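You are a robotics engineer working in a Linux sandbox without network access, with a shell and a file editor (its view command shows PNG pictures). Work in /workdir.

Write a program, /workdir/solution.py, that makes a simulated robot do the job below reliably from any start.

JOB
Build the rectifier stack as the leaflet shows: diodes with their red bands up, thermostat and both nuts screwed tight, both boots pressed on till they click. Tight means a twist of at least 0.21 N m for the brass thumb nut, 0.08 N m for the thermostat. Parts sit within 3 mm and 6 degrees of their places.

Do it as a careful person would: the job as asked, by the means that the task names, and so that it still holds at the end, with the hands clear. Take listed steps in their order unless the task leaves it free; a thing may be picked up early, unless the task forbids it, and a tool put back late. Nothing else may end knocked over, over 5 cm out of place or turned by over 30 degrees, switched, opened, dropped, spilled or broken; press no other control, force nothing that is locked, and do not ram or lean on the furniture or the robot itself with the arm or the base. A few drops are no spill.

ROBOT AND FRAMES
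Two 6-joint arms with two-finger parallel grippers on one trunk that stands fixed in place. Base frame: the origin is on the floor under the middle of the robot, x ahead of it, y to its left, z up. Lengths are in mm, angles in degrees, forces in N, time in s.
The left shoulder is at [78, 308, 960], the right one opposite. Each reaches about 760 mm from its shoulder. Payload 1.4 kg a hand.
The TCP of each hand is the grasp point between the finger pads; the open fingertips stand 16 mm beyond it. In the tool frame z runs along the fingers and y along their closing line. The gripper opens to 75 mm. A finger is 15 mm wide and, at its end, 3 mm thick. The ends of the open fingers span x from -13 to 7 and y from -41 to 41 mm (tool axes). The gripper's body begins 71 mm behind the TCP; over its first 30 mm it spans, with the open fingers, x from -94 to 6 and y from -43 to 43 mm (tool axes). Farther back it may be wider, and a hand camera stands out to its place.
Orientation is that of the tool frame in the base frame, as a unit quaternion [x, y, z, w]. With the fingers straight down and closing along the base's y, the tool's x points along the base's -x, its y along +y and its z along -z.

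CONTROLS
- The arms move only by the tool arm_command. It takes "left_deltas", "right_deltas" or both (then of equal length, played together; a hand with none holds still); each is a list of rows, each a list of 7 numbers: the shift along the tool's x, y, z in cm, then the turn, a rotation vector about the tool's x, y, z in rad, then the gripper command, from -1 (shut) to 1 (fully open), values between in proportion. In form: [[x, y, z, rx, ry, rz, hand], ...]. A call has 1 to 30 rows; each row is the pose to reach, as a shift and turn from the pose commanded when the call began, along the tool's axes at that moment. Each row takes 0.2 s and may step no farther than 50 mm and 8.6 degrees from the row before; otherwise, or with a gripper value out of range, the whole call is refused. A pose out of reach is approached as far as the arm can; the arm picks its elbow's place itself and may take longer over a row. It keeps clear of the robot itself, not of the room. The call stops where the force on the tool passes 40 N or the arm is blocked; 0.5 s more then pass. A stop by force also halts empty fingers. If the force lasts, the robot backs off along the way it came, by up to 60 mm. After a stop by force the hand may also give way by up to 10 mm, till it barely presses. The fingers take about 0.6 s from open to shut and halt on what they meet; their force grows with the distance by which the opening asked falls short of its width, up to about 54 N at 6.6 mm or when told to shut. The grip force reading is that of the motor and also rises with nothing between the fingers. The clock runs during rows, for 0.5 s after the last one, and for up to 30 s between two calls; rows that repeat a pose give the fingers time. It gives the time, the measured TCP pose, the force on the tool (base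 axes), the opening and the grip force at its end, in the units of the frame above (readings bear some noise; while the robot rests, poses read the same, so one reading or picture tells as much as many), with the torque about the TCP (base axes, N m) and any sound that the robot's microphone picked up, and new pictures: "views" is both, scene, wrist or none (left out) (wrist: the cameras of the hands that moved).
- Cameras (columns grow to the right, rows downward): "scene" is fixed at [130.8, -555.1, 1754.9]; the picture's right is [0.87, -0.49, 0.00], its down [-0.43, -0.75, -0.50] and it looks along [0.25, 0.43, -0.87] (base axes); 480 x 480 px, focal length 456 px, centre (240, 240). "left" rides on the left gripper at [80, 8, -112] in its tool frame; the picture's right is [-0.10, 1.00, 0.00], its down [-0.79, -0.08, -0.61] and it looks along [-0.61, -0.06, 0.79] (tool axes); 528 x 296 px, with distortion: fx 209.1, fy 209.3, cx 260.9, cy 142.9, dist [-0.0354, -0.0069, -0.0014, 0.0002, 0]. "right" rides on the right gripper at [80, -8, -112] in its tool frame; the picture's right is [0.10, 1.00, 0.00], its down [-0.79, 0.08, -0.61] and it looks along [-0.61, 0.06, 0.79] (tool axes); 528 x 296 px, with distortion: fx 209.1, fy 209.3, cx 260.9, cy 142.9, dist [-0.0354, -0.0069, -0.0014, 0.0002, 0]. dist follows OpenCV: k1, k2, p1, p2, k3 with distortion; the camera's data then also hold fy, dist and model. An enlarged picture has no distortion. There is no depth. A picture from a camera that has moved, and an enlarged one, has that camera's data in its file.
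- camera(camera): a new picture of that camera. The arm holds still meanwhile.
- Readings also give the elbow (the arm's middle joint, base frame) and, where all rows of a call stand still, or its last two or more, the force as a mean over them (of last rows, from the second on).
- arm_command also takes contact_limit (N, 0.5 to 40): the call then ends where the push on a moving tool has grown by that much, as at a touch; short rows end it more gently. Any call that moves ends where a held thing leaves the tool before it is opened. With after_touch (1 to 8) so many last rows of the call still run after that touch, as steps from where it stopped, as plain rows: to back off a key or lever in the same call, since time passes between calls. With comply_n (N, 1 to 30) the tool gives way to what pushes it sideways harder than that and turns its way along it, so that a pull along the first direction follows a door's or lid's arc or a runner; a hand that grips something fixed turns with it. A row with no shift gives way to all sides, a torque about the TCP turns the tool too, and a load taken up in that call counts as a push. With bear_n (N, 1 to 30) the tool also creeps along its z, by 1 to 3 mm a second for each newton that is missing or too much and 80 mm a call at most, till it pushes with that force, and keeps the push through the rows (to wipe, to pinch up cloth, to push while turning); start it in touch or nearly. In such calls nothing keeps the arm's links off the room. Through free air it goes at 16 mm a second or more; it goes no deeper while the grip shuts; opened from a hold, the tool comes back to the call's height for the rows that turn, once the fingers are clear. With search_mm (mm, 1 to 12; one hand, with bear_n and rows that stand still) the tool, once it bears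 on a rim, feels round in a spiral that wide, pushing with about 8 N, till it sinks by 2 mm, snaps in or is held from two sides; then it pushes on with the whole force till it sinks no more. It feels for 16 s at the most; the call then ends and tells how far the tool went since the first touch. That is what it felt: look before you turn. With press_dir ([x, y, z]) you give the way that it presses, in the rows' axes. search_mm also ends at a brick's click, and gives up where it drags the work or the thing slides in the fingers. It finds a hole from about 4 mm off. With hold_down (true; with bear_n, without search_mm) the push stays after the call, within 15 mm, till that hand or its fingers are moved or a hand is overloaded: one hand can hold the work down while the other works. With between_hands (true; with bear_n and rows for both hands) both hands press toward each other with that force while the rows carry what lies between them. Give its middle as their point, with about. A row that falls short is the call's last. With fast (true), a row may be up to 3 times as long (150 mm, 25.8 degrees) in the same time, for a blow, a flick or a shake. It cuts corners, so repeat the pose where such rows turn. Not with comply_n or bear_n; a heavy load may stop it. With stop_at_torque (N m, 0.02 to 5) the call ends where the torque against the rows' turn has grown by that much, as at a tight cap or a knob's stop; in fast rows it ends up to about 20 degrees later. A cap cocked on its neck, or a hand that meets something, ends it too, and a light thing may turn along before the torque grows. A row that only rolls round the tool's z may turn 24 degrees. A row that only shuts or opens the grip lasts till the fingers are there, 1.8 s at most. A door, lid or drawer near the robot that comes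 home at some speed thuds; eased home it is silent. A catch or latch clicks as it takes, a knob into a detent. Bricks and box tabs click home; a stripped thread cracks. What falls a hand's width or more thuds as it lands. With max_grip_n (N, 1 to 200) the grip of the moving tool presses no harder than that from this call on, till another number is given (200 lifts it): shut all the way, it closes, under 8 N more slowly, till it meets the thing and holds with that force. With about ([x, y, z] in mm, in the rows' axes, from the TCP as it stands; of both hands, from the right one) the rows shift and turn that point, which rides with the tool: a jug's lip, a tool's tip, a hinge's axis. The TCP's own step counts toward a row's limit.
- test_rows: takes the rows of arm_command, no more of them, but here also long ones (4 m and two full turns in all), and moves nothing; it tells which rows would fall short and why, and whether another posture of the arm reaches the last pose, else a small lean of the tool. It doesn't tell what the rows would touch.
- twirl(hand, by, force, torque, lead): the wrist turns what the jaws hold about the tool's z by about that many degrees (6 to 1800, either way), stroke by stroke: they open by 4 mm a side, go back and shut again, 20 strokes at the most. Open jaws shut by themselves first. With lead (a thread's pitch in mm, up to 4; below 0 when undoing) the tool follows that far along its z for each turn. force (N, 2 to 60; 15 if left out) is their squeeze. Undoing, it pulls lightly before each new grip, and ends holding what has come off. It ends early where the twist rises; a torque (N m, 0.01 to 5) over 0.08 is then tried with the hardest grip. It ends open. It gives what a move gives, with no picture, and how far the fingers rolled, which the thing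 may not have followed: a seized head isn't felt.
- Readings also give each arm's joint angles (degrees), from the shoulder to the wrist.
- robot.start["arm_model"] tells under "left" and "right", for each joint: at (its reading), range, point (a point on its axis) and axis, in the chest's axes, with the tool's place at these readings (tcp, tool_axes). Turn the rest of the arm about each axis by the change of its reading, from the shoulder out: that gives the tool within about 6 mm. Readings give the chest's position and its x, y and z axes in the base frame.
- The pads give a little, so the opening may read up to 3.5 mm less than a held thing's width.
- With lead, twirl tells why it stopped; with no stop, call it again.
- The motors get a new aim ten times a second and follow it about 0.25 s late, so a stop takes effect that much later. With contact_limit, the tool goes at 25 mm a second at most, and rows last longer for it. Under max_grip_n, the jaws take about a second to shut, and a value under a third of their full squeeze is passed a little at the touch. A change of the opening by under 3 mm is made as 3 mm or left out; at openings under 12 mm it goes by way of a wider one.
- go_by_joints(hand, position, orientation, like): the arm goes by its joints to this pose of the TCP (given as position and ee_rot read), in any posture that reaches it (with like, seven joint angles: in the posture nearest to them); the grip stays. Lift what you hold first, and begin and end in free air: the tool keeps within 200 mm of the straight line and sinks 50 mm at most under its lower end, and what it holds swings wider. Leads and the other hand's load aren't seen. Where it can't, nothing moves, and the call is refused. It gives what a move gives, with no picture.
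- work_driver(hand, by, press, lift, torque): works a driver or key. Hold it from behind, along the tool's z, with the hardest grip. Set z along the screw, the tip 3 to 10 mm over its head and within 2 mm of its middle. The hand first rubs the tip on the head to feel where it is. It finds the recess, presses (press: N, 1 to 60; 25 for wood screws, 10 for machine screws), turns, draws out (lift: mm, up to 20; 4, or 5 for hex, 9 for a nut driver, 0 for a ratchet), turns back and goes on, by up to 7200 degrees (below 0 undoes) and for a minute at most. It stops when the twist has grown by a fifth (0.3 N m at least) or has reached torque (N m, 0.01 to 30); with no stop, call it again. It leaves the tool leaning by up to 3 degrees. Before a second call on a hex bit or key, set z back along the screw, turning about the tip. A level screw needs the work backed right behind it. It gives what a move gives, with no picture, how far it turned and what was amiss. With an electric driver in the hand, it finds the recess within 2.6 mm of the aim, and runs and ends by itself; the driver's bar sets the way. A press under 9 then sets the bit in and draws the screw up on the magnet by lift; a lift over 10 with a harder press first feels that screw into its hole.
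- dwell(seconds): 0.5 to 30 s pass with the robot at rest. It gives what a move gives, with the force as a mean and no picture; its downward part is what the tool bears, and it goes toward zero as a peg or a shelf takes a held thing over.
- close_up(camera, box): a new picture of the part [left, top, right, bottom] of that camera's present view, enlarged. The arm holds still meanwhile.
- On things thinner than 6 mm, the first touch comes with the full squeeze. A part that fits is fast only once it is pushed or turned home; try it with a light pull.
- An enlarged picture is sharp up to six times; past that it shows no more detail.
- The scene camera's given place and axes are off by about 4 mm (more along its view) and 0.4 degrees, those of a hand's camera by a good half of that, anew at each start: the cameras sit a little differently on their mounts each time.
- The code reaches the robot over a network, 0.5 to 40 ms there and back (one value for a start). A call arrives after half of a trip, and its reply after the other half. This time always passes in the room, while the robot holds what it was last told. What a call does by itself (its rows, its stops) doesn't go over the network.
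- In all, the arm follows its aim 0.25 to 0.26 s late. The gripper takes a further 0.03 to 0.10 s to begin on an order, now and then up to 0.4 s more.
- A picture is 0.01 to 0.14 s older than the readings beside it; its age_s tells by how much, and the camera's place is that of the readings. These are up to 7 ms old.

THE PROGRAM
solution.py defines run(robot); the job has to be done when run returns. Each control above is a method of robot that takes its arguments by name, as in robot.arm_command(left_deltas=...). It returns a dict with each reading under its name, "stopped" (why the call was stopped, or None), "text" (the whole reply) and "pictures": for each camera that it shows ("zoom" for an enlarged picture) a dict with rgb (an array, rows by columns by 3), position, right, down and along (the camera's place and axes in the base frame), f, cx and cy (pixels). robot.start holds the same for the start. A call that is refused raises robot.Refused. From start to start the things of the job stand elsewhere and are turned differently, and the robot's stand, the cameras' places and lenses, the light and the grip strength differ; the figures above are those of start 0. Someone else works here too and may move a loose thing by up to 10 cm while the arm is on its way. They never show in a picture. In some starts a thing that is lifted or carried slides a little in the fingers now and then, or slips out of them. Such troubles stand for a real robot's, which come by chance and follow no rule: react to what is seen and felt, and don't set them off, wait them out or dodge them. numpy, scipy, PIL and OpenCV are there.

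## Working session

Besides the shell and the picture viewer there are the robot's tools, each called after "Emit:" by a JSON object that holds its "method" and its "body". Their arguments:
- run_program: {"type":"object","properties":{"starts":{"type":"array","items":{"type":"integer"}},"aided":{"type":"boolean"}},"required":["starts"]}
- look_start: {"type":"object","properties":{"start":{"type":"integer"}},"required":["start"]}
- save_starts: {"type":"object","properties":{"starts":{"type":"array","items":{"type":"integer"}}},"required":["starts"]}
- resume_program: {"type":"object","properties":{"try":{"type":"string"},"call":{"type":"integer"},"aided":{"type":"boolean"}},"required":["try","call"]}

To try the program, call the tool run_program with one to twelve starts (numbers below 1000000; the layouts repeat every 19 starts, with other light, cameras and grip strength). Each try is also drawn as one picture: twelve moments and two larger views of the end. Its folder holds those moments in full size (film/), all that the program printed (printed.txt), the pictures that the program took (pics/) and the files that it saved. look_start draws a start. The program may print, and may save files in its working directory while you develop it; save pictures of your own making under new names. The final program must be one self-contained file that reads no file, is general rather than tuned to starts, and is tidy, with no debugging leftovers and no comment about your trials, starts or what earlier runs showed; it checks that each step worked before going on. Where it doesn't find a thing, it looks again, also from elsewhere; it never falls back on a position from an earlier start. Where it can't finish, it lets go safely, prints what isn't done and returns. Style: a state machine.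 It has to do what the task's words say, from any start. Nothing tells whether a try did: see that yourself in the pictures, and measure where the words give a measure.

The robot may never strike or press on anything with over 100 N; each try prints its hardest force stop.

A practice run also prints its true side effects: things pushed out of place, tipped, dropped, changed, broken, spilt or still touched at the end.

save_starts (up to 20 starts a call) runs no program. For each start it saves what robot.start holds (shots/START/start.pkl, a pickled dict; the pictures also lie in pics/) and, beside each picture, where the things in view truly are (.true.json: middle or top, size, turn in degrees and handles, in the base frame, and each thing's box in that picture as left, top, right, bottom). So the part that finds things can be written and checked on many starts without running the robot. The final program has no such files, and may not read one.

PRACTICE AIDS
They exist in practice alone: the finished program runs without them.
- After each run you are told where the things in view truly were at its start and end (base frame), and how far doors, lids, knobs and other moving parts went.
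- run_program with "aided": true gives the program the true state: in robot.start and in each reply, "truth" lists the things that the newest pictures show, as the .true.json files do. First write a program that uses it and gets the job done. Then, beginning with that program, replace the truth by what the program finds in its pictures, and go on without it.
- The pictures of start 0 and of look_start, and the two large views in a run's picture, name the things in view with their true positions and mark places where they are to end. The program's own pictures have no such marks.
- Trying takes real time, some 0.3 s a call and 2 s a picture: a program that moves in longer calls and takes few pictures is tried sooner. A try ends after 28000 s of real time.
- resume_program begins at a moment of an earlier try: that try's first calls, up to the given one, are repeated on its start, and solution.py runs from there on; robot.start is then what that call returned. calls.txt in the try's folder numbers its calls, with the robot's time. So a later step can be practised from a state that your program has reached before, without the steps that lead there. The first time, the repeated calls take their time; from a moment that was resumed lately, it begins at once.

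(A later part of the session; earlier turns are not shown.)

```bash
cd /workdir/dev; cat plan.py
```

```text
# ------------------------------------------------------------------ grasps

HOVER = 38.0
STIFF = unit([-44, 0, -250])
PAD_END = np.array([[6.5, 0, 16], [-5.5, 0, 16]])


class Grip:
    """A family of grasps of one width: tool poses in the part's frame, and their costs."""

    def __init__(self, width, room, poses, costs=0.0, carries=True, sink=0.0, builds=True):
        self.width, self.opening, self.carries = width, min(width + 2 * room, FULL_GAP), carries
        self.poses = np.array(poses)
        self.costs = np.broadcast_to(costs, len(self.poses))
        self.sink, self.builds = sink, builds and carries


def round_grip(radius, *holds):
    """Across a round part, from all round in a plane through its axis.

    Each hold is a height on the axis and how far the fingertips reach past it; the first is the best.
    """
    turns = [tool_rot(0, a) for a in np.radians(np.arange(-180, 180, 5))]
    poses = [pose(R, (0, 0, z) - R @ (0.5, 0, 16 - past)) for z, past in holds for R in turns]
    return Grip(2 * radius, 7, poses, np.repeat(1.5 * np.arange(len(holds)), len(turns)))


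def pinch(x, y, floor, heading, lean):
    """The pose with the lowest corner of the fingertips over a point and at the height `floor`."""
    R = tool_rot(np.radians(heading), np.radians(lean))
    contact = R @ (0.5 + 4.5 * np.clip(lean / 25, -1, 1), 0, 16)
    return pose(R, (x - contact[0], y - contact[1], floor - (PAD_END @ R.T)[:, 2].min()))


def flat_grip(radius, floor):
    return spread_grip(2 * radius, 6, [(0, 0, 0, 0)], floor, range(-20, 60, 5), 0.5 * (floor > 0))


def spread_grip(width, room, places, floor, leans, cost, carries=True):
    """Pinches at (x, y, heading, cost) with each of the leans."""
    poses = [pinch(x, y, floor, heading, lean) for x, y, heading, _ in places for lean in leans]
    return Grip(width, room, poses, np.repeat([cost + place[3] for place in places], len(leans)), carries, max(-floor, 0))


def strip_grips(width, middle, free, headings, floors):
    """Across a long part: near its middle to carry it, farther out only to drag it."""
    near = [(middle + dx, 0, h, (1.5 * dx / free) ** 2) for dx in np.linspace(-free, free, 5) for h in headings]
    far = [(x, 0, h, 0) for x in (-104, -85, -55, -30, 30, 55, 85, 104) for h in headings]
    return [spread_grip(width, 7, near, floor, range(-20, 55, 5), cost) for floor, cost in floors] + [
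        spread_grip(width, 7, far, floors[0][0], range(0, 55, 5), 1, False)]


def tilted_grip(width, top):
    """Across a tall block with one finger low on its side and the other just below its top edge."""
    poses, costs = [], []
    for roll in np.radians((-22, -17, -11, 11, 17, 22)):
        for lean in np.radians(range(0, 50, 5)):
            R = rot_x(roll) @ tool_rot(0, lean)
            low = PAD_END[(PAD_END @ R.T)[:, 2].argmin()]
            for x in (-12, 0, 12):
                poses.append(pose(R, np.array([x, 0, top / 2]) - R @ low))
                costs.append(1 + (roll / 0.25) ** 2 + (x / 14) ** 2)
    return Grip(width + 3, 7, poses, costs, builds=False)


def endwise_grip(length, radius):
    """From end to end of a round part that lies on its side."""
    turns = [rot_x(np.pi / 2) @ rot_x(roll) @ rot_z(yaw) @ tool_rot(0, np.radians(1))
             for roll in np.radians((-15, 0, 15)) for yaw in (0, np.pi)]
    return Grip(length, 9, [pose(R, (0, 0, length / 2) - R @ (0.5, 0, 19 - 0.75 * radius)) for R in turns], 3, builds=False)


def bar_grips(x):
    tab = [(x, y, h, -y / 20) for y in (-38, -55) for h in (90, -90)]
    return strip_grips(50, 0.15 * x, 14, (0, 180), ((0.2, 3), (-3, 1), (-6, 0))) + [
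        spread_grip(30, 6, tab, floor, range(0, 55, 5), cost, False) for floor, cost in ((0.2, 3), (-4, 2))]


FINGERTIP = Grip(0, 0, [], carries=False)
GRIPS = {
    LOWER_BAR: bar_grips(-TAB_X),
    UPPER_BAR: bar_grips(TAB_X),
    LOCATOR: strip_grips(54, 0, 40, (0,), ((0.6, 1), (-4, 0))) + [
        spread_grip(11, 9, [(s * DIODE_PITCH / 2, 0, 90, 0) for s in (-1, 1)], floor, range(20, 65, 5), cost)
        for floor, cost in ((0.6, 5), (-4, 4))],
    COOLER: strip_grips(54, 0, 16, (0,), ((2, 0),)) + [
        tilted_grip(54, 34),
        spread_grip(8.2, 5, [(s * 108.3, 0, 90, 0) for s in (-1, 1)], 4.8, range(10, 56, 3), 1, False)],
    DIODE: [round_grip(21, (14, 7), (15, 4))],
    SLEEVE: [round_grip(7, (26, 7), (29, 4))],
    COLLAR: [flat_grip(14, 0.8)],
    WASHER: [flat_grip(12, 0.2), flat_grip(12, -3)],
    NUT: [round_grip(14.4, (9, 6), (9.5, 4))],
    THERMOSTAT: [round_grip(11, (14.6, 8), (14.6, 5)), endwise_grip(27, 11)],
    BLUE_BOOT: [round_grip(9.5, (13, 7.5), (13, 5)), endwise_grip(23, 9.5)],
    RED_BOOT: [round_grip(9.5, (13, 7.5), (13, 5)), endwise_grip(23, 9.5)],
}


def spins(kind):
    """The turns about a part's own axis that leave it the same."""
    count = 24 if kind.radius else 2 if kind in (LOCATOR, COOLER) else 1
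    return np.array([pose(rot_z(2 * np.pi * k / count)) for k in range(count)])


# ---------------------------------------------------------------- the table

ON_RESTS = (LOWER_BAR, UPPER_BAR, LOCATOR, WASHER)


class Scene:
    """The known parts, and a map of how far each place is from anything else on the mat."""

    def __init__(self):
        self.things, self.open_mat = [], None

    def of(self, kind):
        return [thing for thing in self.things if thing.kind is kind]

    @property
    def base(self):
        return self.of(BASE)[0]

    @property
    def loose(self):
        return [thing for thing in self.things if thing.kind in LOOSE_KINDS and not thing.built]

    def add_washer_rest(self):
        """The washers lie side by side on the two ribs of a rest, which the fingers have to keep off."""
        washers = [thing.T[:3, 3] for thing in self.of(WASHER) if TABLE_Z + 7 < thing.T[2, 3] < TABLE_Z + 17]
        if len(washers) == 2 and abs(np.linalg.norm(washers[1] - washers[0]) - 51) < 6 and not self.of(WASHER_REST):
            x, y, _ = washers[1] - washers[0]
            self.things.append(Thing(WASHER_REST, pose(rot_z(np.arctan2(y, x)), np.r_[np.mean(washers, 0)[:2], TABLE_Z])))

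    def others(self, *skip):
        return [(thing.kind.shape, thing.T) for thing in self.things if thing not in skip]

    def move_base(self, T):
        for thing in self.things:
            if thing.built:
                thing.T = T @ thing.place
        self.base.T = T

    def map_mat(self, views):
        masks = [view.blocked for view in views]
        for view in views:
            cover = view.blocked.astype(np.uint8)
            for thing in self.things:
                for hull in thing.kind.shape.hulls():
                    px, depth = view.project(apply(thing.T, hull))
                    if depth.min() > 30:
                        outline = cv2.convexHull(np.clip(px, -4000, 4000).round().astype(np.int32))
                        cv2.fillConvexPoly(cover, outline, 1)
                        cv2.polylines(cover, [outline], True, 1, int(10 * view.f / depth.mean()) + 1)
            view.blocked = cover > 0
        chart = Chart(views, MAP_LOW, MAP_HIGH, MAP_CELL)
        seen = chart.layer(None, 8) > 0.004
        taken = seen & (chart.layer('mat', 8) < 0.3)
        for view, mask in zip(views, masks):
            view.blocked = mask
        cells = np.stack(np.meshgrid(*(MAP_LOW[k] + MAP_CELL * np.arange(chart.size[k]) for k in (0, 1)), 0), -1)[:, :, 0]
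        for thing in self.things:
            if thing.kind in ON_RESTS and not thing.built:
                taken |= ~seen & (thing.beside(cells) < 8)
        taken[[0, -1]], taken[:, [0, -1]] = True, True
        self.open_mat = MAP_CELL * cv2.distanceTransform((~taken).astype(np.uint8), cv2.DIST_L2, 5)

    def mat_room(self, pts):
        j, i = np.moveaxis(np.round((pts[..., :2] - MAP_LOW) / MAP_CELL).astype(int), -1, 0)
        return self.open_mat[np.clip(i, 0, len(self.open_mat) - 1), np.clip(j, 0, self.open_mat.shape[1] - 1)]

    def clearance(self, pts, radii, skip, far=12.0):
        """How far balls are from the table and the parts, up to `far`."""
        radii = np.broadcast_to(radii, pts.shape[:-1])
        room = np.minimum(pts[..., 2] - radii - TABLE_Z, far)
        for things, top in (([self.base], STUD_TOP), ([t for t in self.things if t.kind is not BASE], None)):
            things = [thing for thing in things if thing not in skip]
            top = TABLE_Z + top if top else max([thing.corners[:, 2].max() for thing in things], default=0)
            low = pts[..., 2] - radii < top + far
            p, r, least = pts[low], radii[low], room[low]
            for thing in things:
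                corners = thing.corners
                a, b = corners.min(0) - far, corners.max(0) + far
                near = np.flatnonzero((p[:, 0] + r > a[0]) & (p[:, 0] - r < b[0]) & (p[:, 1] + r > a[1]) & (p[:, 1] - r < b[1]))
                least[near] = np.minimum(least[near], thing.clearance(p[near]) - r[near])
            room[low] = least
        return room

    def floor_room(self, pts, skip):
        """How far places on the table are from the parts and from anything else."""
        room = self.mat_room(pts)
        for thing in self.things:
            if thing not in skip and not thing.built:
                room = np.minimum(room, thing.beside(pts))
        return room

    def hand_cost(self, arm, tools, opening, skip, lift=HOVER, easy_lean=28):
        """What speaks against the hand being at each of the tool poses; infinite where it can't be."""
        cost = np.full(tools.shape[:-2], np.inf)
        askew = np.abs(tools[..., 2, 1]) * (opening > 0)
        ok = (tools[..., 2, 2] < -0.25) & (askew < 0.4)
        spare = np.minimum(arm.model.slack(tools[ok], opening), arm.model.slack(shifted(tools[ok], lift * UP), opening))
        ok[ok] = spare > 1
        T, spare = tools[ok], spare[spare > 1]
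        balls = hand_balls(arm.hand, opening)
        tips = balls[:, 2] > 0
        rooms = np.zeros((len(T), 3))
        for k in range(0, len(T), 3000):
            pts = apply_all(T[k:k + 3000], balls[:, :3])
            room = self.clearance(pts, balls[:, 3], skip)
            low = np.where(pts[:, tips, 2] < TABLE_Z + 14, self.mat_room(pts[:, tips]), 12)
            rooms[k:k + 3000] = np.c_[room[:, tips].min(1), room[:, ~tips].min(1), low.min(1)]
            rooms[k:k + 3000, 2] = np.minimum(rooms[k:k + 3000, 2] + 2, self.clearance(pts[:, tips] + 5 * UP, balls[tips, 3], skip).min(1))
        lean = np.degrees(np.arccos(np.clip(T[:, 2, :3] @ STIFF, -1, 1)))
        cost[ok] = np.where((rooms[:, 0] > -0.6) & (rooms[:, 1] > 2.5), 0, np.inf) + (lean / easy_lean) ** 2 + 10 * askew[ok] ** 2 \
            + 3 * ramp(spare, 16, 0) ** 2 + 0.3 * ramp(spare, 50, 0) + 3 * ramp(rooms[:, 1], 10, 2) ** 2 + 4 * ramp(rooms[:, 2], 5, 0)
        return cost

    def route(self, arm, tool, load=None):
        """Commands that go up, across and down to a pose, clear of everything."""
        opening = max(arm.gap, arm.opening)
        balls = hand_balls(arm.hand, opening)
        if load:
            outline = np.r_[footprint(load.kind), np.vstack(load.kind.shape.hulls())]
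            balls = np.r_[balls, np.c_[apply(arm.hold, outline), np.zeros(len(outline))]]
        way = arm.arc(tool, int(np.clip(max(np.divide(apart(arm.aim, tool), (15, 6))), 4, 40)))
        rises = np.arange(0, 200, 10.0)
        pts = apply_all(way, balls[:, :3])[:, None] + rises[:, None, None] * UP
        room = self.clearance(pts, balls[:, 3], [load], 20.0).min(2)
        if room[:, 0].min() > min(room[0, 0], room[-1, 0], 18) - 1 > 5 and apart(way[0], tool)[0] < 120 \
                and arm.model.slack(way, opening).min() > 0:
            return arm.rows(way, 20)
        blocked = (room < 18) | ((pts[..., 2] - balls[:, 3]).min(2) < TABLE_Z + 45)
        rise = np.where(blocked, rises + 10, 0).max(1)
        rise = np.max([rise[np.clip(np.arange(len(way)) + k, 0, len(way) - 1)] - 4 * abs(k) for k in range(-8, 9)], 0)

        def lifted(T, height):
            T = shifted(T, height * UP)
            inward = unit((arm_base(arm.hand) - T[:3, 3]) * (1, 1, 0))
            options = np.array([shifted(T, d * toward) for d in range(0, 150, 5) for toward in (inward, AHEAD)])
            fine = arm.model.slack(options, opening) > 0.5
            if load:
                fine &= PLATFORM.distance(apply_all(options, balls[:, :3])).min(1) > 12
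            return options[np.argmax(fine)]

        up, down = ([lifted(way[k], h) for h in np.linspace(0, rise[k], 6)] for k in (0, -1))
        across = [lifted(T, h) for T, h in zip(way, rise)]
        return arm.rows(up, 18) + arm.rows(across, 25 if load else 38) + arm.rows([across[-1]] + down[:0:-1] + [tool], 16)


# -------------------------------------------------------------- planning


class Move:
    """One grasp and carry: with which arm and grip, from which tool pose, and where the part goes."""

    def __init__(self, arm, grip, tool, target, purpose, cost):
        self.arm, self.grip, self.tool, self.target, self.purpose, self.cost = arm, grip, tool, target, purpose, cost


def footprint(kind):
    """Points that cover a part as seen from above."""
    if kind.radius:
        return np.vstack(kind.shape.hulls())
    return np.vstack([grid(np.arange(b[0], b[3] + 1, (b[3] - b[0]) / np.ceil((b[3] - b[0]) / 12)),
                           np.linspace(b[1], b[4], int((b[4] - b[1]) / 12) + 2), 0) for b in kind.shape.boxes])


def postures(kind):
    """The ways in which a part is put down on the table, about the origin."""
    if kind.radius is None:
        return [pose(rot_z(a)) for a in np.arange(24 // len(spins(kind))) * np.pi / 12]
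    lying = [look.rest for look in kind.looks if look.rest[2, 2] < 0.5]
    return [np.eye(4)] + [pose(rot_z(a)) @ rest for rest in lying for a in np.arange(8) * np.pi / 4]


def relay_poses(scene, thing, keep_clear=()):
    """Free places, well spread, where the part can be put down for a new grasp, and their costs."""
    kind = thing.kind
    step = 20 if kind.radius else 25
    spots = grid(np.arange(230, 640, step), np.arange(-560, 561, step), TABLE_Z)
    room = scene.floor_room(spots, [thing])
    for other in keep_clear:
        room = np.minimum(room, other.beside(spots))
    poses, costs = [], []
    if kind.radius:
        chosen = []
        for k in np.argsort(-np.minimum(room, 70), kind='stable'):
            if room[k] > kind.radius + 22 and all(np.linalg.norm(spots[k] - spots[j]) > 75 for j in chosen):
                chosen.append(k)
        for k in chosen:
            poses += [shifted(T, spots[k]) for T in postures(kind)]
            costs += [ramp(room[k] - kind.radius, 50, 20)] * len(postures(kind))
        return poses, costs
    spots = spots[room > 36]
    for T in postures(kind):
        fit = scene.floor_room(apply(T, footprint(kind)) + spots[:, None], [thing]).min(1)
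        chosen = []
        for k in np.argsort(-fit):
            if fit[k] > 10 and all(np.linalg.norm(spots[k] - spots[j]) > 70 for j in chosen):
                chosen.append(k)
        poses += [shifted(T, spots[k]) for k in chosen]
        costs += [1.5 * ramp(fit[k], 30, 10) for k in chosen]
    return poses, costs


def drag_poses(scene, thing):
    """Where a part gets to when it is slid straight over free table."""
    pts = apply(thing.T, footprint(thing.kind))
    poses = []
    for a in np.radians(np.arange(90, 271, 15)):
        for distance in range(10, 130, 10):
            shift = distance * np.array([np.cos(a), np.sin(a), 0])
            fresh = thing.beside(pts + shift) > 14
            if (scene.floor_room(pts + shift, [thing])[fresh] < 4).any():
                break
            if distance % 20 == 0:
                poses.append(shifted(thing.T, shift))
    return poses


def fits_part(arm, kind, grip):
    """Which of the grasps keep the hand, but for its fingers' ends, off the part itself."""
    balls = hand_balls(arm.hand, grip.opening)
    if grip.width != 54 and kind in (LOCATOR, COOLER):
        balls = balls[balls[:, 2] < -30]
    return (kind.shape.distance(apply_all(grip.poses, balls[:, :3])) - balls[:, 3]).min(1) > 1.5


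def plan_move(scene, arms, thing, goal, lift=HOVER, keep_clear=(), banned=()):
    """The first move of the cheapest way to bring a part to the goal pose, or with no goal out of the way."""
    kind = thing.kind
    options = [(arm, grip) for arm in arms for grip in GRIPS[kind]]
    owner = [(arm, grip, G) for arm, grip in options for G in grip.poses]
    extra = np.concatenate([np.where(fits_part(arm, kind, grip), grip.costs, np.inf) for arm, grip in options])
    aslant = np.array([not grip.builds or kind.radius is None and grip.width < 50 for _, grip, _ in owner])
    carries = np.array([grip.carries for _, grip, _ in owner])

    def costs(poses, rise=HOVER, putting=True, easy_lean=28):
        """Cost by pose, grasp and spin. Fingers that stand beyond the part's underside let go that much higher."""
        frames = (np.array(poses)[:, None] @ spins(kind))[:, None]
        return np.concatenate([scene.hand_cost(arm, shifted(frames @ grip.poses[:, None], putting * grip.sink * UP),
                                               grip.opening, [thing], rise, easy_lean) for arm, grip in options], 1)

    picks = costs([thing.T], putting=False)[0] + extra[:, None]
    for g, s in np.argwhere(np.isfinite(picks)):
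        tool = thing.T @ spins(kind)[s] @ owner[g][2]
        picks[g, s] += 4 * sum(d < 12 and a < 14 for d, a in (apart(tool, T) for T in banned))
    pick = picks.min(1)

    def move(g, target, purpose, cost):
        arm, grip, G = owner[g]
        return Move(arm, grip, thing.T @ spins(kind)[picks[g].argmin()] @ G, target, purpose, cost)

    best = None
    if not np.isfinite(pick).any():
        return best
    if goal is not None:
        finish = np.where(carries, costs([goal], lift, True, 20)[0].min(1) + np.where(aslant, 20, 0), np.inf)
        g = (pick + finish).argmin()
        if np.isfinite(pick[g] + finish[g]):
            best = move(g, goal, 'build', pick[g] + finish[g])
            if best.cost < 8:
                return best
    poses, prices = relay_poses(scene, thing, keep_clear)
    relays = len(poses)
    if kind.radius is None:
        poses += drag_poses(scene, thing)
    if not poses:
        return best
    table = costs(poses).min(2)
    regrasp = np.where([grip.sink > 0 for _, grip, _ in owner], np.inf, extra)
    prices = np.r_[prices, np.ones(len(poses) - relays)] + 4
    onward = np.zeros(len(poses))
    if goal is not None:
        rest = finish
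        for _ in range(3):
            onward = (table + regrasp + rest).min(1)
            rest = np.minimum(finish, np.where(carries, (table + (prices + onward)[:, None])[:relays].min(0, initial=np.inf), np.inf))
    reach = np.min([np.linalg.norm(np.array(poses)[:, :2, 3] - arm_base(arm.hand)[:2], axis=1) for arm in arms], 0)
    onward[relays:] = np.minimum(onward, reach / 5)[relays:]
    total = pick + table + (prices + onward)[:, None]
    total[:relays, ~carries] = np.inf
    p, g = np.unravel_index(total.argmin(), total.shape)
    if np.isfinite(total[p, g]) and (best is None or total[p, g] < best.cost):
        best = move(g, poses[p], 'relay' if p < relays else 'drag', total[p, g])
    return best


def plan_rake(scene, arms, thing):
    """How to draw a part nearer with a fingertip on its top, or in a hole of it; None if there is no way."""
    if thing.kind.radius:
        spots = [np.r_[thing.middle[:2], thing.corners[:, 2].max() - 0.5]]
    else:
        spots = apply(thing.T, grid((-STUD_X, STUD_X), (0,), thing.kind.shape.boxes[0][5] - 1.5))
    targets, moves = drag_poses(scene, thing), []
    for arm in arms:
        balls = hand_balls(arm.hand, 0)
        for spot in spots:
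            out = unit((spot - arm_base(arm.hand)) * (1, 1, 0))
            tools = pose(np.array([tool_rot(np.arctan2(out[1], out[0]) + turn, lean) @ rot_z(roll) for turn in (-0.25, 0, 0.25)
                                   for lean in np.radians(range(20, 76, 3)) for roll in np.radians(range(-100, 101, 10))]))
            low = apply_all(tools, balls[:, :3])[..., 2] - balls[:, 3]
            tools[:, :3, 3] = spot + 3 * out - 16 * tools[:, :3, 2] * (1, 1, 0) - low[:, balls[:, 2] > 12].min(1)[:, None] * UP
            costs = scene.hand_cost(arm, tools, 0, [thing], 25)
            costs[(thing.clearance(apply_all(tools, balls[:, :3])) - balls[:, 3])[:, balls[:, 2] < 0].min(1) < 0] = np.inf
            tool = tools[costs.argmin()]
            for target in targets:
                shift = target[:3, 3] - thing.T[:3, 3]
                if np.isfinite(costs.min()) and -unit(shift) @ out > 0.7 and np.linalg.norm(shift) < 90:
                    cost = costs.min() + shift @ out / 10 + scene.hand_cost(arm, shifted(tool, shift)[None], 0, [thing], 25)[0] / 4
                    moves.append(Move(arm, FINGERTIP, tool, target, 'rake', cost))
    return min((move for move in moves if np.isfinite(move.cost)), key=lambda move: move.cost, default=None)


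def plan_strokes(scene, arms, thing, seated, opening):
    """An arm, a grasp of a screw at its seat, and how many degrees the hand can turn either way from there."""
    grip, best = GRIPS[thing.kind][0], (np.inf, None, None, 0)
    angles = np.arange(0, 360, 5)
    for arm in arms:
        for lean in (10, 0, 20):
            G = min(grip.poses, key=lambda G: apart(G, pose(tool_rot(0, np.radians(lean))))[1])
            tools = np.array([seated @ pose(rot_z(a)) @ G for a in np.radians(angles)])
            costs = np.where(arm.model.slack(tools) > 8, scene.hand_cost(arm, tools, opening, [thing]), np.inf)
            for half in range(4, 16):
                means = np.mean([np.roll(costs, k) for k in range(-half, half + 1)], 0) + 40 / half + abs(lean - 10) / 10
                if means.min() < best[0]:
                    best = (means.min(), arm, tools[means.argmin()], 5 * half)
    return best[1:]


def plan_press(scene, arms, thing):
    """An arm and the pose in which its shut fingertips touch the top of a part."""
    tools = np.array([thing.T @ pinch(0, 0, thing.kind.height, heading, lean) for heading in range(0, 360, 15) for lean in (0, 10, 20)])
    costs = np.array([scene.hand_cost(arm, shifted(tools, -8 * UP), 0, [thing], HOVER + 8, 8) for arm in arms])
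    k, g = np.unravel_index(costs.argmin(), costs.shape)
    return (arms[k], tools[g]) if np.isfinite(costs[k, g]) else (None, None)


# ------------------------------------------------------------------ the job


def seat(x=0.0, y=0.0, z=0.0):
    return pose(None, (x, y, PLATE_Z + z))


def on_studs(kind, z):
    return [(kind, seat(side * STUD_X, 0, z)) for side in (-1, 1)]


STEPS = ([(THERMOSTAT, seat(0, PIN_Y))] + on_studs(SLEEVE, 0) + [(LOWER_BAR, seat()), (LOCATOR, seat(z=4))]
         + [(DIODE, seat(k * DIODE_PITCH, 0, 4)) for k in (0, -1, 1)] + [(UPPER_BAR, seat(z=24)), (COOLER, seat(z=28))]
         + on_studs(COLLAR, 38) + on_studs(WASHER, 46) + on_studs(NUT, 49)
         + [(BLUE_BOOT, seat(-TAB_X, POST_Y, 4)), (RED_BOOT, seat(TAB_X, POST_Y, 28))])


def entry_rise(kind, place):
    """How far above its place a part first meets what it goes over or into."""
    if kind is THERMOSTAT:
        return 8.0
    if kind is DIODE:
        return 6.0
    if kind in (BLUE_BOOT, RED_BOOT):
        return POST_TOP - 4
    return STUD_TOP - place[2, 3]


# ---------------------------------------------------------- towing the base

TRAIL = 260.0
BASE_RIM = np.r_[grid(np.linspace(-120, 120, 17), (-70, 70), 0), grid((-120, 120), np.linspace(-55, 55, 8), 0)]


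def towed(T, side, shift):
    """The poses of the base while one stud is pulled along a line and the rest trails after it."""
    stud, tail = apply(T, [(side * STUD_X, 0, 0), (side * (STUD_X - TRAIL), 0, 0)])
    count = int(np.linalg.norm(shift) / 15) + 1
    poses = []
    for _ in range(count):
        stud = stud + shift / count
        along = unit(stud - tail)
        tail = stud - TRAIL * along
        poses.append(pose(rot_z(np.arctan2(side * along[1], side * along[0])), stud - STUD_X * along))
    return poses


def far_approaches(scene, arms):
    """For each part that only a leaning hand gets at: the low balls of the hand in some grasps, and their costs."""
    found = []
    for thing in scene.loose:
        if min(reaches(thing.middle)) < 480:
            continue
        balls, costs = [], []
        for arm in arms:
            for grip in GRIPS[thing.kind]:
                tools = (thing.T @ spins(thing.kind))[:, None] @ grip.poses[fits_part(arm, thing.kind, grip)]
                tools = tools.reshape(-1, 4, 4)
                cost = scene.hand_cost(arm, tools, grip.opening, scene.things) + (0 if grip.carries else 6)
                hand = hand_balls(arm.hand, grip.opening)
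                hand = hand[(hand[:, 2] < -30) | (hand[:, 2] > 14)]
                for k in np.flatnonzero(cost < min(cost.min(initial=np.inf) + 5, 20))[::2]:
                    balls.append(np.c_[apply(tools[k], hand[:, :3]), hand[:, 3]])
                    costs.append(cost[k])
        if costs:
            keep = np.linspace(0, len(costs) - 1, min(len(costs), 40)).astype(int)
            found.append((np.array(balls)[keep], np.array(costs)[keep] - min(costs)))
    return found


def reaches(point):
    """How far a point is from each arm's axis."""
    return [np.linalg.norm((point - arm_base(hand))[:2]) for hand in SIDE]


def site_cost(T, approaches):
    """What speaks against building with the base at pose T."""
    cost = 0.0
    for x, y, weight in ((-STUD_X, 0, 1), (STUD_X, 0, 1), (0, PIN_Y, 0.5), (-TAB_X, POST_Y, 0.3), (TAB_X, POST_Y, 0.3)):
        point = apply(T, [x, y, 0])
        near, far = sorted(reaches(point))
        cost += weight * ((max(near - 455, 0) / 20) ** 2 + (max(far - 500, 0) / 60) ** 2 + (max(250 - point[0], 0) / 15) ** 2)
    for balls, costs in approaches:
        room = (BASE.shape.distance(apply(inv(T), balls[..., :3])) - balls[..., 3]).min(1)
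        cost += min((costs + 3 * ramp(room, 25, 10) + 30 * ramp(room, 10, -5)).min(), 30)
    return cost


def plan_tow(scene, arms):
    """The first pull (stud, shift) toward a better site, the poses on the whole way there, and the parts in that way."""
    base = scene.base
    approaches = far_approaches(scene, arms)
    small = [thing for thing in scene.loose if thing.kind.radius and thing.kind not in ON_RESTS]
    middles = np.array([thing.middle * (1, 1, 0) + (TABLE_Z + 20) * UP for thing in small]).reshape(-1, 3)
    sizes = np.array([np.hypot(thing.kind.radius, thing.lying * thing.kind.height / 2) for thing in small])
    gaps = BASE.shape.distance(apply(inv(base.T), middles)) - sizes
    best = (site_cost(base.T, approaches), None, [], [])
    for shift in grid(np.arange(-200, 1, 20), np.arange(-125, 126, 25), 0):
        for sides in ((1,), (-1,), (1, -1), (-1, 1)):
            if np.linalg.norm(shift) < 30:
                continue
            way = [base.T]
            for side in sides:
                way += towed(way[-1], side, shift + apply(base.T, [side * STUD_X, 0, 0]) - apply(way[-1], [side * STUD_X, 0, 0]))
            rim = apply_all(np.array(way), BASE_RIM).reshape(-1, 3)
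            moved = base.beside(rim)
            room = scene.floor_room(rim[moved > 6], small + [base])
            if (room < np.minimum(0.25 * moved[moved > 6], 14)).any():
                continue
            left = BASE.shape.distance(apply_all(np.array([inv(T) for T in way]), middles)) - sizes
            crowded = (left.min(0) < np.minimum(gaps - 4, 16)) | (left[-1] < np.minimum(gaps - 4, 28))
            cost = 1.5 * len(sides) + 2.0 * crowded.sum() + np.linalg.norm(shift) / 200
            if cost < best[0]:
                cost += site_cost(way[-1], approaches)
            if cost < best[0]:
                best = (cost, (sides[0], shift), way, [thing for thing, yes in zip(small, crowded) if yes])
    return best[1:]
```

```bash
cd /workdir/dev; cat find.py parts.py
```

```text
# ------------------------------------------------------------ finding parts

MAP_LOW, MAP_HIGH, MAP_CELL = np.array([140.0, -860.0]), np.array([900.0, 860.0]), 4.0


def ramp(x, a, b):
    return np.clip((x - a) / (b - a), 0, 1)


def colour_map(view, colour):
    """How well each pixel has the named colour, from 0 to 1."""
    if colour not in view.colours:
        if 'hsv' not in view.colours:
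            view.colours['hsv'] = cv2.split(cv2.cvtColor(view.smooth * view.arm.balance / 255, cv2.COLOR_RGB2HSV))
        h, s, v = view.colours['hsv']

        def hue(middle, half, fade=5):
            return ramp(np.abs((h - middle + 180) % 360 - 180), half + fade, half)

        def white():
            size = int(view.f / 12) | 1
            low = v * (1 - s)
            return ramp(s, 0.34, 0.22) * ramp(cv2.morphologyEx(low, cv2.MORPH_TOPHAT, np.ones((size, size))), 0.07, 0.25)

        view.colours[colour] = {
            'green': lambda: hue(140, 25, 20) * ramp(s, 0.1, 0.25),
            'red': lambda: hue(1, 11) * ramp(s, 0.2, 0.36),
            'copper': lambda: np.maximum(hue(26, 9) * ramp(s, 0.4, 0.55), hue(42, 22) * ramp(v, 0.88, 0.96)),
            'orange': lambda: hue(25, 10) * ramp(s, 0.55, 0.68),
            'brass': lambda: hue(50, 13) * ramp(s + ramp(v, 0.85, 1) * 0.25, 0.25, 0.4),
            'blue': lambda: hue(222, 15, 10) * ramp(s, 0.35, 0.48),
            'purple': lambda: hue(273, 18, 10) * ramp(s, 0.18, 0.32),
            'slate': lambda: hue(228, 25, 25) * ramp(s, 0.04, 0.12) * ramp(s, 0.55, 0.42),
            'grey': lambda: ramp(s, 0.24, 0.14) * ramp(v, 0.25, 0.38),
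            'pale': lambda: ramp(s, 0.36, 0.22) * ramp(v, 0.15, 0.28),
            'black': lambda: ramp(v, 0.42, 0.28) * ramp(v * s, 0.12, 0.07),
            'mat': lambda: np.maximum(colour_map(view, 'green'), ramp(v, 0.62, 0.72) * ramp(s, 0.3, 0.2)),
            'white': white,
        }[colour]().astype(np.float32)
    return view.colours[colour]


class Chart:
    """A map from above of the table, or of a floor higher up, made of some views."""

    def __init__(self, views, low, high, cell, others=(), floor=TABLE_Z):
        self.views, self.low, self.cell, self.floor = views, np.asarray(low, float), cell, floor
        self.size = tuple(int(n) for n in np.ceil((np.asarray(high) - self.low) / cell))
        self.layers = {}
        coarse = (self.size[0] // 3 + 1, self.size[1] // 3 + 1)
        xs, ys = ((np.arange(n) + 0.5) * full / n * cell for n, full in zip(coarse, self.size))
        pts = np.stack([*np.meshgrid(xs + low[0], ys + low[1]), np.full(coarse[::-1], floor + 12)], -1).reshape(-1, 3)
        self.weights = []
        for view in views:
            ray = pts - view.eye
            distance = np.linalg.norm(ray, axis=1)
            weight = (-ray[:, 2] / distance) ** 3 * (min(view.f, 400) / distance) ** 2
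            for shape, T in others:
                weight[shape.hides(apply(inv(T), view.eye), apply(inv(T), pts), 3.0)] = 0
            self.weights.append(cv2.resize(weight.reshape(coarse[::-1]).astype(np.float32), self.size))

    def warp(self, view, image, z):
        K = np.array([[view.f, 0, view.centre[0]], [0, view.f, view.centre[1]], [0, 0, 1]])
        H = K @ view.T[:3, :3].T @ np.c_[(self.cell, 0, 0), (0, self.cell, 0), np.r_[self.low, self.floor + z] - view.eye]
        front = H[2, 0] * np.arange(self.size[0]) + H[2, 1] * np.arange(self.size[1])[:, None] + H[2, 2] > 30
        return cv2.warpPerspective(image, H, self.size, flags=cv2.INTER_LINEAR | cv2.WARP_INVERSE_MAP) * front

    def layer(self, colour, z):
        """The share of the views that show the colour at that height; None gives their total weight."""
        key = (colour, 4 * round(z / 4))
        if key not in self.layers:
            total = np.zeros(self.size[::-1], np.float32)
            for view, weight in zip(self.views, self.weights):
                clear = (~view.blocked).astype(np.float32)
                total += weight * self.warp(view, clear * colour_map(view, colour) if colour else clear, key[1])
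            self.layers[key] = total if colour is None else total / (self.layer(None, z) + 1e-3)
        return self.layers[key]

    def share(self, colour, marks):
        """For each cell, the mean of the colour over the marks laid out from that cell."""
        pad = int(np.abs(marks[:, :2]).max() / self.cell) + 2
        total, padded = 0, {}
        for x, y, z in marks:
            if z not in padded:
                padded[z] = np.pad(self.layer(colour, z), pad)
            i, j = pad + round(y / self.cell), pad + round(x / self.cell)
            total = total + padded[z][i:i + self.size[1], j:j + self.size[0]]
        return total / len(marks)

    def candidates(self, look, count):
        """Where on the table the look matches best: (score, pose of the look's frame)."""
        best, best_turn = np.zeros(self.size[::-1], np.float32), np.zeros(self.size[::-1])
        for turn in np.arange(look.turns) * 2 * np.pi / look.turns:
            R = rot_z(turn).T
            score = look_score(look, lambda colour, marks: self.share(colour, marks @ R), self.floor)
            best_turn[score > best] = turn
            best = np.maximum(best, score)
        best = cv2.GaussianBlur(best, (0, 0), 0.8)
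        span = int(0.8 * np.linalg.norm(look.halo[:, :2], axis=1).min() / self.cell)
        tops = np.argwhere((best >= cv2.dilate(best, np.ones((2 * span + 1,) * 2))) & (best > 0.1))
        tops = tops[np.argsort(-best[tops[:, 0], tops[:, 1]])[:count]]
        return [(best[i, j], pose(rot_z(best_turn[i, j]), np.r_[self.low + self.cell * np.array([j, i]), self.floor]))
                for i, j in tops]


def look_score(look, share, floor):
    """A look's match from 0 to 1, given a measure of each colour over marks."""
    core = sum(np.sqrt(share(colour, marks) + 1e-4) for colour, marks in look.marks) / len(look.marks)
    ground = 0.5 + 0.5 * share('green', look.halo) if floor < TABLE_Z + 25 else 0.9
    return core ** 2 * (1 - share(look.marks[0][0], look.halo)) * ground


class Thing:
    """One part and where it is taken to be."""

    def __init__(self, kind, T, quality=0.0):
        self.kind, self.T, self.quality = kind, T, quality
        self.built, self.place = False, None

    @property
    def lying(self):
        return self.T[2, 2] < 0.7

    @property
    def middle(self):
        return apply(self.T, [0, 0, self.kind.height / 2])

    @property
    def look(self):
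        return min(self.kind.looks, key=lambda look: abs(look.rest[2, 2] - self.T[2, 2]))

    @property
    def corners(self):
        return apply(self.T, np.vstack(self.kind.shape.hulls()))

    def beside(self, pts):
        """How far points are from the part as seen from above."""
        if self.kind.radius:
            size = np.hypot(self.kind.radius, self.kind.height / 2) if self.lying else self.kind.radius
            return np.linalg.norm(pts[..., :2] - self.middle[:2], axis=-1) - size
        local = apply(inv(self.T), pts * (1, 1, 0) + self.T[2, 3] * UP)
        return self.kind.shape.distance(local * (1, 1, 0) + 2 * UP)

    def clearance(self, pts):
        """How far points are from the part and from the space under it."""
        local = apply(inv(self.T), pts)
        if self.kind.radius is None:
            local[..., 2] = np.maximum(local[..., 2], 2)
        return self.kind.shape.distance(local)


def settled(kind, T):
    """The same pose with a round part's spin taken out."""
    if kind.radius is None:
        return T
    axis = T[:3, 2]
    x = np.array([1.0, 0, 0]) if abs(axis[2]) > 0.7 else -UP
    x = unit(x - axis * (x @ axis))
    return pose(np.c_[x, np.cross(axis, x), axis], T[:3, 3])


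def colour_score(views, look, T, others=()):
    """How well the views show the look's colours on a part at pose T."""
    frame = T @ inv(look.rest)

    def share(colour, marks):
        pts, values = apply(frame, marks), [0.4]
        for view in views:
            ok = view.shows(pts) & ~hidden(view, pts, others)
            values += list(view.sample(view.project(pts)[0], colour_map(view, colour))[ok])
        return np.average(values, weights=[0.5] + [1] * (len(values) - 1))

    return look_score(look, share, frame[2, 3])


def best_views(views, pts, others, count):
    """The views that show the points largest and from above."""
    def worth(view):
        ray = pts.mean(0) - view.eye
        seen = (view.shows(pts) & ~hidden(view, pts, others)).mean()
        return seen ** 2 * view.f / np.linalg.norm(ray) * np.sqrt(max(-unit(ray)[2], 0))

    ranked = sorted(((worth(view), k) for k, view in enumerate(views)), reverse=True)
    return [views[k] for w, k in ranked[:count] if w > 0.3 * ranked[0][0]]


def fit_thing(views, kind, look, frame, others, shift=5.0, turns=(0,)):
    """Fit a part that rests near `frame` in the look's way, from each of the turns about the vertical."""
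    pts = apply(frame, np.vstack([look.halo * (0.7, 0.7, 1)] + [marks for _, marks in look.marks]))
    views = best_views(views, pts, others, 4)
    if not views:
        return None
    pivot = apply(frame @ look.rest, [0, 0, kind.height / 2])
    spin = 15 if look.rest[2, 2] < 0.5 else 4
    sigma = [shift, shift, look.lift + 1, look.tilt, look.tilt, spin]
    reach = int(np.clip(1.6 * shift * views[0].f / np.linalg.norm(pivot - views[0].eye), 4, 60))
    fits = [locate(views, kind.shape, frame @ pose(rot_z(np.radians(turn))) @ look.rest, sigma, pivot, others, reach, tries=2)
            for turn in turns]
    fit = max(fits, key=lambda f: f.merit)
    T = settled(kind, fit.T)
    return Thing(kind, T, np.sqrt(max(fit.merit, 0) * colour_score(views, look, T, others)))


def overlaps(thing, others):
    inner = thing.middle + np.r_[circle(0.5 * (thing.kind.radius or 20), 0, 4), [[0, 0, 0]]]
    for other in others:
        if other.kind is WASHER_REST or thing.middle[2] > max(other.middle[2] + other.kind.height / 2, TABLE_Z + 40):
            continue
        pts = np.c_[inner[:, :2], np.full(len(inner), other.middle[2])]
        reach = 2 if thing.kind.radius and other.kind.radius else 0.6 * max(other.kind.height, 12)
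        if (other.clearance(pts) < reach).mean() > 0.5:
            return True
    return False


def find_things(views, wanted, known, low, high, floor=TABLE_Z):
    """Find the wanted parts ({kind: how many}) that rest on a floor between two corners, beside the known ones."""
    found, charts = [], {}
    tall = [(thing.kind.shape, thing.T) for thing in known if thing.kind is BASE or thing.built]
    for long_parts in (True, False):
        options = []
        for kind, count in wanted.items():
            if count == 0 or (kind.radius is None) != long_parts:
                continue
            if long_parts not in charts:
                charts[long_parts] = Chart(views, low, high, 4 if long_parts else 2.5, tall, floor)
            for look in kind.looks:
                tried = 0
                for score, frame in charts[long_parts].candidates(look, 12):
                    if score < 0.2 or tried > count + 1 or overlaps(Thing(kind, frame @ look.rest), known + found):
                        continue
                    tried += 1
                    turns = (0, 60, 120, 180, 240, 300) if look.rest[2, 2] < 0.5 else (0,)
                    options.append(fit_thing(views, kind, look, frame, tall, turns=turns))
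        for thing in sorted(filter(None, options), key=lambda thing: -thing.quality):
            have = sum(other.kind is thing.kind for other in found)
            if thing.quality > 0.42 and have < wanted[thing.kind] and not overlaps(thing, known + found):
                found.append(thing)
    return found


def levelled(T, point=(0, 0, PLATE_Z)):
    """The base's pose stood flat on the table, with one of its points kept in place as seen from above."""
    R = rot_z(np.arctan2(T[1, 0], T[0, 0]))
    return pose(R, np.r_[(apply(T, point) - R @ point)[:2], TABLE_Z])


def find_base(views, others=()):
    """The base's pose from views of the table, which may be some centimetres off; None if it doesn't show."""
    chart, best = Chart(views, MAP_LOW, MAP_HIGH, 6), (0.42, None)
    labels = (('blue', circle(8, PLATE_Z, 8, -88, -53)), ('red', circle(8, PLATE_Z, 8, 88, -53)))
    for _, frame in chart.candidates(BASE.looks[0], 3):
        for view in best_views(views, apply(frame, BASE.looks[0].halo), (), 3):
            for T in (frame, frame @ pose(rot_z(np.pi))):
                top = apply(T, [0, 0, PLATE_Z])
                reach = 40 * view.f / np.linalg.norm(top - view.eye)
                fit = locate([view], BASE.shape, T, (25, 25, 15, 4, 4, 6), top, others, reach, (-12, -6, 0, 6, 12))
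                seen = np.mean([view.sample(view.project(apply(fit.T, pts))[0], colour_map(view, colour)).mean()
                                for colour, pts in labels])
                best = max(best, (fit.merit * (0.6 + 0.4 * seen), fit.T), key=lambda entry: entry[0])
        if best[0] > 0.55:
            break
    return None if best[1] is None else levelled(best[1])


def white_balance(views, base):
    """The gains that make the base's bare top grey."""
    pts = apply(base, grid((-60, -20, 20, 60), (-25, 15, 55), PLATE_Z))
    colours = np.vstack([view.sample(view.project(pts)[0])[view.shows(pts)] for view in views])
    colours = colours[colours.max(1) < 240] + 1
    if len(colours) < 5:
        return np.ones(3, np.float32)
    return (1 / np.median(colours / colours.mean(1, keepdims=True), 0)).astype(np.float32)

# --------------------------------------------------------------- the parts
# Each part's frame has its origin at the middle of its underside, z up as it is built in.

PLATE_Z = 45.0
STUD_X = 97.0
STUD_TOP = 110.0
PIN_Y = -53.0
TAB_X, POST_Y, POST_TOP = 56.0, -78.0, 20.0
DIODE_PITCH = 53.0
FIN_END = 66.0


def circle(r, z, n=8, x=0.0, y=0.0):
    a = (np.arange(n) + 0.5) * 2 * np.pi / n
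    return np.c_[x + r * np.cos(a), y + r * np.sin(a), np.full(n, float(z))]


def grid(xs, ys, z):
    return np.array([(x, y, z) for x in xs for y in ys], float)


def base_shape():
    s = Shape().loop(rect(-119.3, 119.3, -69.3, 69.3), PLATE_Z).block(-120, 120, -70, 70, 0, PLATE_Z)
    s.lines += [((x, -70, 0), (x, 70, 0)) for x in (-120, 120)]
    for side in (-1, 1):
        s.drum(side * STUD_X, 0, 4, PLATE_Z, STUD_TOP - 1, rims=(0,)).ring(side * STUD_X, 0, STUD_TOP, 3)
        s.loop(rect(side * 88 - 10, side * 88 + 10, -63, -43), PLATE_Z)
    return s.drum(0, PIN_Y, 2, PLATE_Z, PLATE_Z + 7.6)


def strip_shape(half, thick):
    s = Shape().block(-113, 113, -half, half, 0, thick)
    return s.ring(-STUD_X, 0, thick, 7.5).ring(STUD_X, 0, thick, 7.5)


def bar_shape(x):
    edge = [(-113, -25), (x - 15, -25), (x - 15, -92), (x + 15, -92), (x + 15, -25), (113, -25), (113, 25), (-113, 25)]
    s = strip_shape(25, 4).slab(edge, 0, 4).block(x - 15, x + 15, -92, -25, 0, 4)
    s.lines += [((x - 15, y, 4), (x + 15, y, 4)) for y in (-34, -56)]
    return s.drum(x, POST_Y, 4, 4, POST_TOP - 1, rims=(0,)).ring(x, POST_Y, POST_TOP, 3.1)


def locator_shape():
    s = strip_shape(27, 6).slab(rect(-113, 113, -27, 27), 0, 6)
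    for k in (-1, 0, 1):
        s.ring(k * DIODE_PITCH, 0, 6, 21.5)
    return s


def cooler_shape():
    s = strip_shape(27, 9.8).slab(rect(-113, 113, -27, 27), 0, 9.8).block(-FIN_END, FIN_END, -27, 27, 9.8, 36)
    s.lines += [((x, y, 9.8), (x, y, 36)) for x in (-FIN_END, FIN_END) for y in (-27, 27)]
    s.lines += [((x, -27, z), (x, 27, z)) for x in (-FIN_END, FIN_END) for z in (9.8, 36)]
    return s


def tube_shape(radius, height, bore, bevel=0.25):
    return Shape().drum(0, 0, radius, bevel, height - bevel).ring(0, 0, height - bevel, bore).ring(0, 0, bevel, bore)


def diode_shape():
    return Shape().drum(0, 0, 21, 1.2, 19).ring(0, 0, 20, 16.3)


def nut_shape():
    return Shape().drum(0, 0, 14.35, 4.2, 13.8).drum(0, 0, 9, 0, 4.2, rims=(0,)).ring(0, 0, 13.8, 4.35).ring(0, 0, 0, 4.35)


def boot_shape():
    return Shape().drum(0, 0, 9.5, 0, 20).drum(0, 0, 7, 20, 23, rims=(1,)).ring(0, 0, 0, 5.3)


def thermostat_shape():
    return Shape().drum(0, 0, 11, 9, 20).drum(0, 0, 10, 20, 21, rims=(1,)).drum(0, 0, 8.6, 0, 9, rims=(0,)).ring(0, 0, 0, 2.6) \
        .block(-5, 5, -5, 5, 21, 27)


class Look:
    """How a part shows from above in one way of lying: coloured marks, and a halo round them."""

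    def __init__(self, marks, halo, rest=None, turns=1, tilt=1.0, lift=1.5):
        self.marks, self.halo = marks, np.asarray(halo, float)
        self.rest = np.eye(4) if rest is None else rest
        self.turns, self.tilt, self.lift = turns, tilt, lift


class Kind:
    """A sort of part. Long parts have no radius."""

    def __init__(self, name, count, shape, height, radius, looks):
        self.name, self.count, self.shape, self.height, self.radius, self.looks = name, count, shape, height, radius, looks


def raised(z):
    return pose(None, (0, 0, z))


def on_side(radius, height):
    """The pose of a round part that lies with its top toward x."""
    return pose(rot_y(np.pi / 2), (-height / 2, 0, radius))


def strip_halo(z):
    return np.r_[grid((-95, -30, 0, 30, 95), (-39, 39), z), grid((-126, 126), (-14, 14), z)]


def bar_kind(name, x, band):
    marks = [('copper', grid(np.linspace(-105, 105, 7), (-17, 17), 14)), ('copper', grid((x - 8, x + 8), (-65, -86), 14)),
             (band, grid((x - 7, x + 7), (-42, -50), 14))]
    return Kind(name, 1, bar_shape(x), 4, None, [Look(marks, strip_halo(14), raised(9), 60, 7, 6)])


def boot_kind(colour):
    lying = Look([(colour, grid((-7, 0, 7), (-4, 4), 12))], circle(21, 9, 12), on_side(9.5, 23), 8)
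    upright = Look([(colour, circle(4, 22, 6))], circle(19, 18, 12))
    return Kind(colour + ' boot', 1, boot_shape(), 23, 9.5, [lying, upright])


BASE = Kind('lower heat sink', 1, base_shape(), PLATE_Z, None, [Look(
    [('grey', grid(np.linspace(-105, 105, 6), (-25, 15, 55), PLATE_Z)), ('grey', grid((-50, -17, 17, 50), (-55,), PLATE_Z))],
    np.r_[grid((-90, -30, 30, 90), (-92, 92), PLATE_Z), grid((-142, 142), (-45, 0, 45), PLATE_Z)], None, 48)])
LOWER_BAR = bar_kind('lower bar', -TAB_X, 'blue')
UPPER_BAR = bar_kind('upper bar', TAB_X, 'red')
LOCATOR = Kind('locator', 1, locator_shape(), 6, None, [Look(
    [('red', grid((-106, -84, -27, 27, 84, 106), (-19, 19), 18))], strip_halo(18), raised(12), 60, 3, 5)])
COOLER = Kind('upper heat sink', 1, cooler_shape(), 36, None, [Look(
    [('black', grid((-55, -18, 18, 55), (-18, 0, 18), 30)), ('black', grid((-106, -84, 84, 106), (-17, 17), 8))],
    np.r_[grid((-45, 0, 45), (-62, 62), 18), grid((-100, 100), (-41, 41), 8), grid((-127, 127), (-14, 14), 8)], None, 60)])
DIODE = Kind('diode', 3, diode_shape(), 20, 21, [Look(
    [('red', circle(18, 20, 12)), ('pale', circle(8, 20))], circle(33, 20, 12))])
SLEEVE = Kind('sleeve', 2, tube_shape(7, 36, 4.4), 36, 7, [
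    Look([('white', circle(5.4, 36)), ('pale', np.r_[circle(2, 14, 3), circle(2, 26, 3)])], circle(15, 36, 12)),
    Look([('white', grid((-13, -4, 4, 13), (-2, 2), 12))], np.r_[grid((-12, 0, 12), (-14, 14), 8), grid((-26, 26), (0,), 8)],
         on_side(7, 36), 16)])
COLLAR = Kind('collar', 2, tube_shape(14, 8, 4.5), 8, 14, [Look([('purple', circle(9.5, 8))], circle(23, 8, 12))])
WASHER = Kind('washer', 2, tube_shape(12, 3, 5.1, 0), 3, 12, [Look(
    [('slate', circle(8.5, 14))], circle(19, 14, 12), raised(12), 1, 2, 6)])
NUT = Kind('nut', 2, nut_shape(), 14, 14.5, [Look([('brass', circle(9.5, 14))], circle(24, 14, 12))])
THERMOSTAT = Kind('thermostat', 1, thermostat_shape(), 20, 11, [
    Look([('orange', grid((2, 7), (-6, 0, 6), 14))], circle(24, 10, 12), on_side(11, 20), 12, 6),
    Look([('orange', circle(7, 18))], circle(21, 18, 12))])
WASHER_REST = Kind('washer rest', 1, Shape().block(-45, 45, -16, 16, 0, 4).block(-32, -19, -21, 21, 0, 11).block(19, 32, -21, 21, 0, 11),
                   11, None, [])
BLUE_BOOT, RED_BOOT = boot_kind('blue'), boot_kind('red')
LOOSE_KINDS = (LOWER_BAR, UPPER_BAR, LOCATOR, COOLER, DIODE, COLLAR, NUT, THERMOSTAT, BLUE_BOOT, RED_BOOT, WASHER, SLEEVE)
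```

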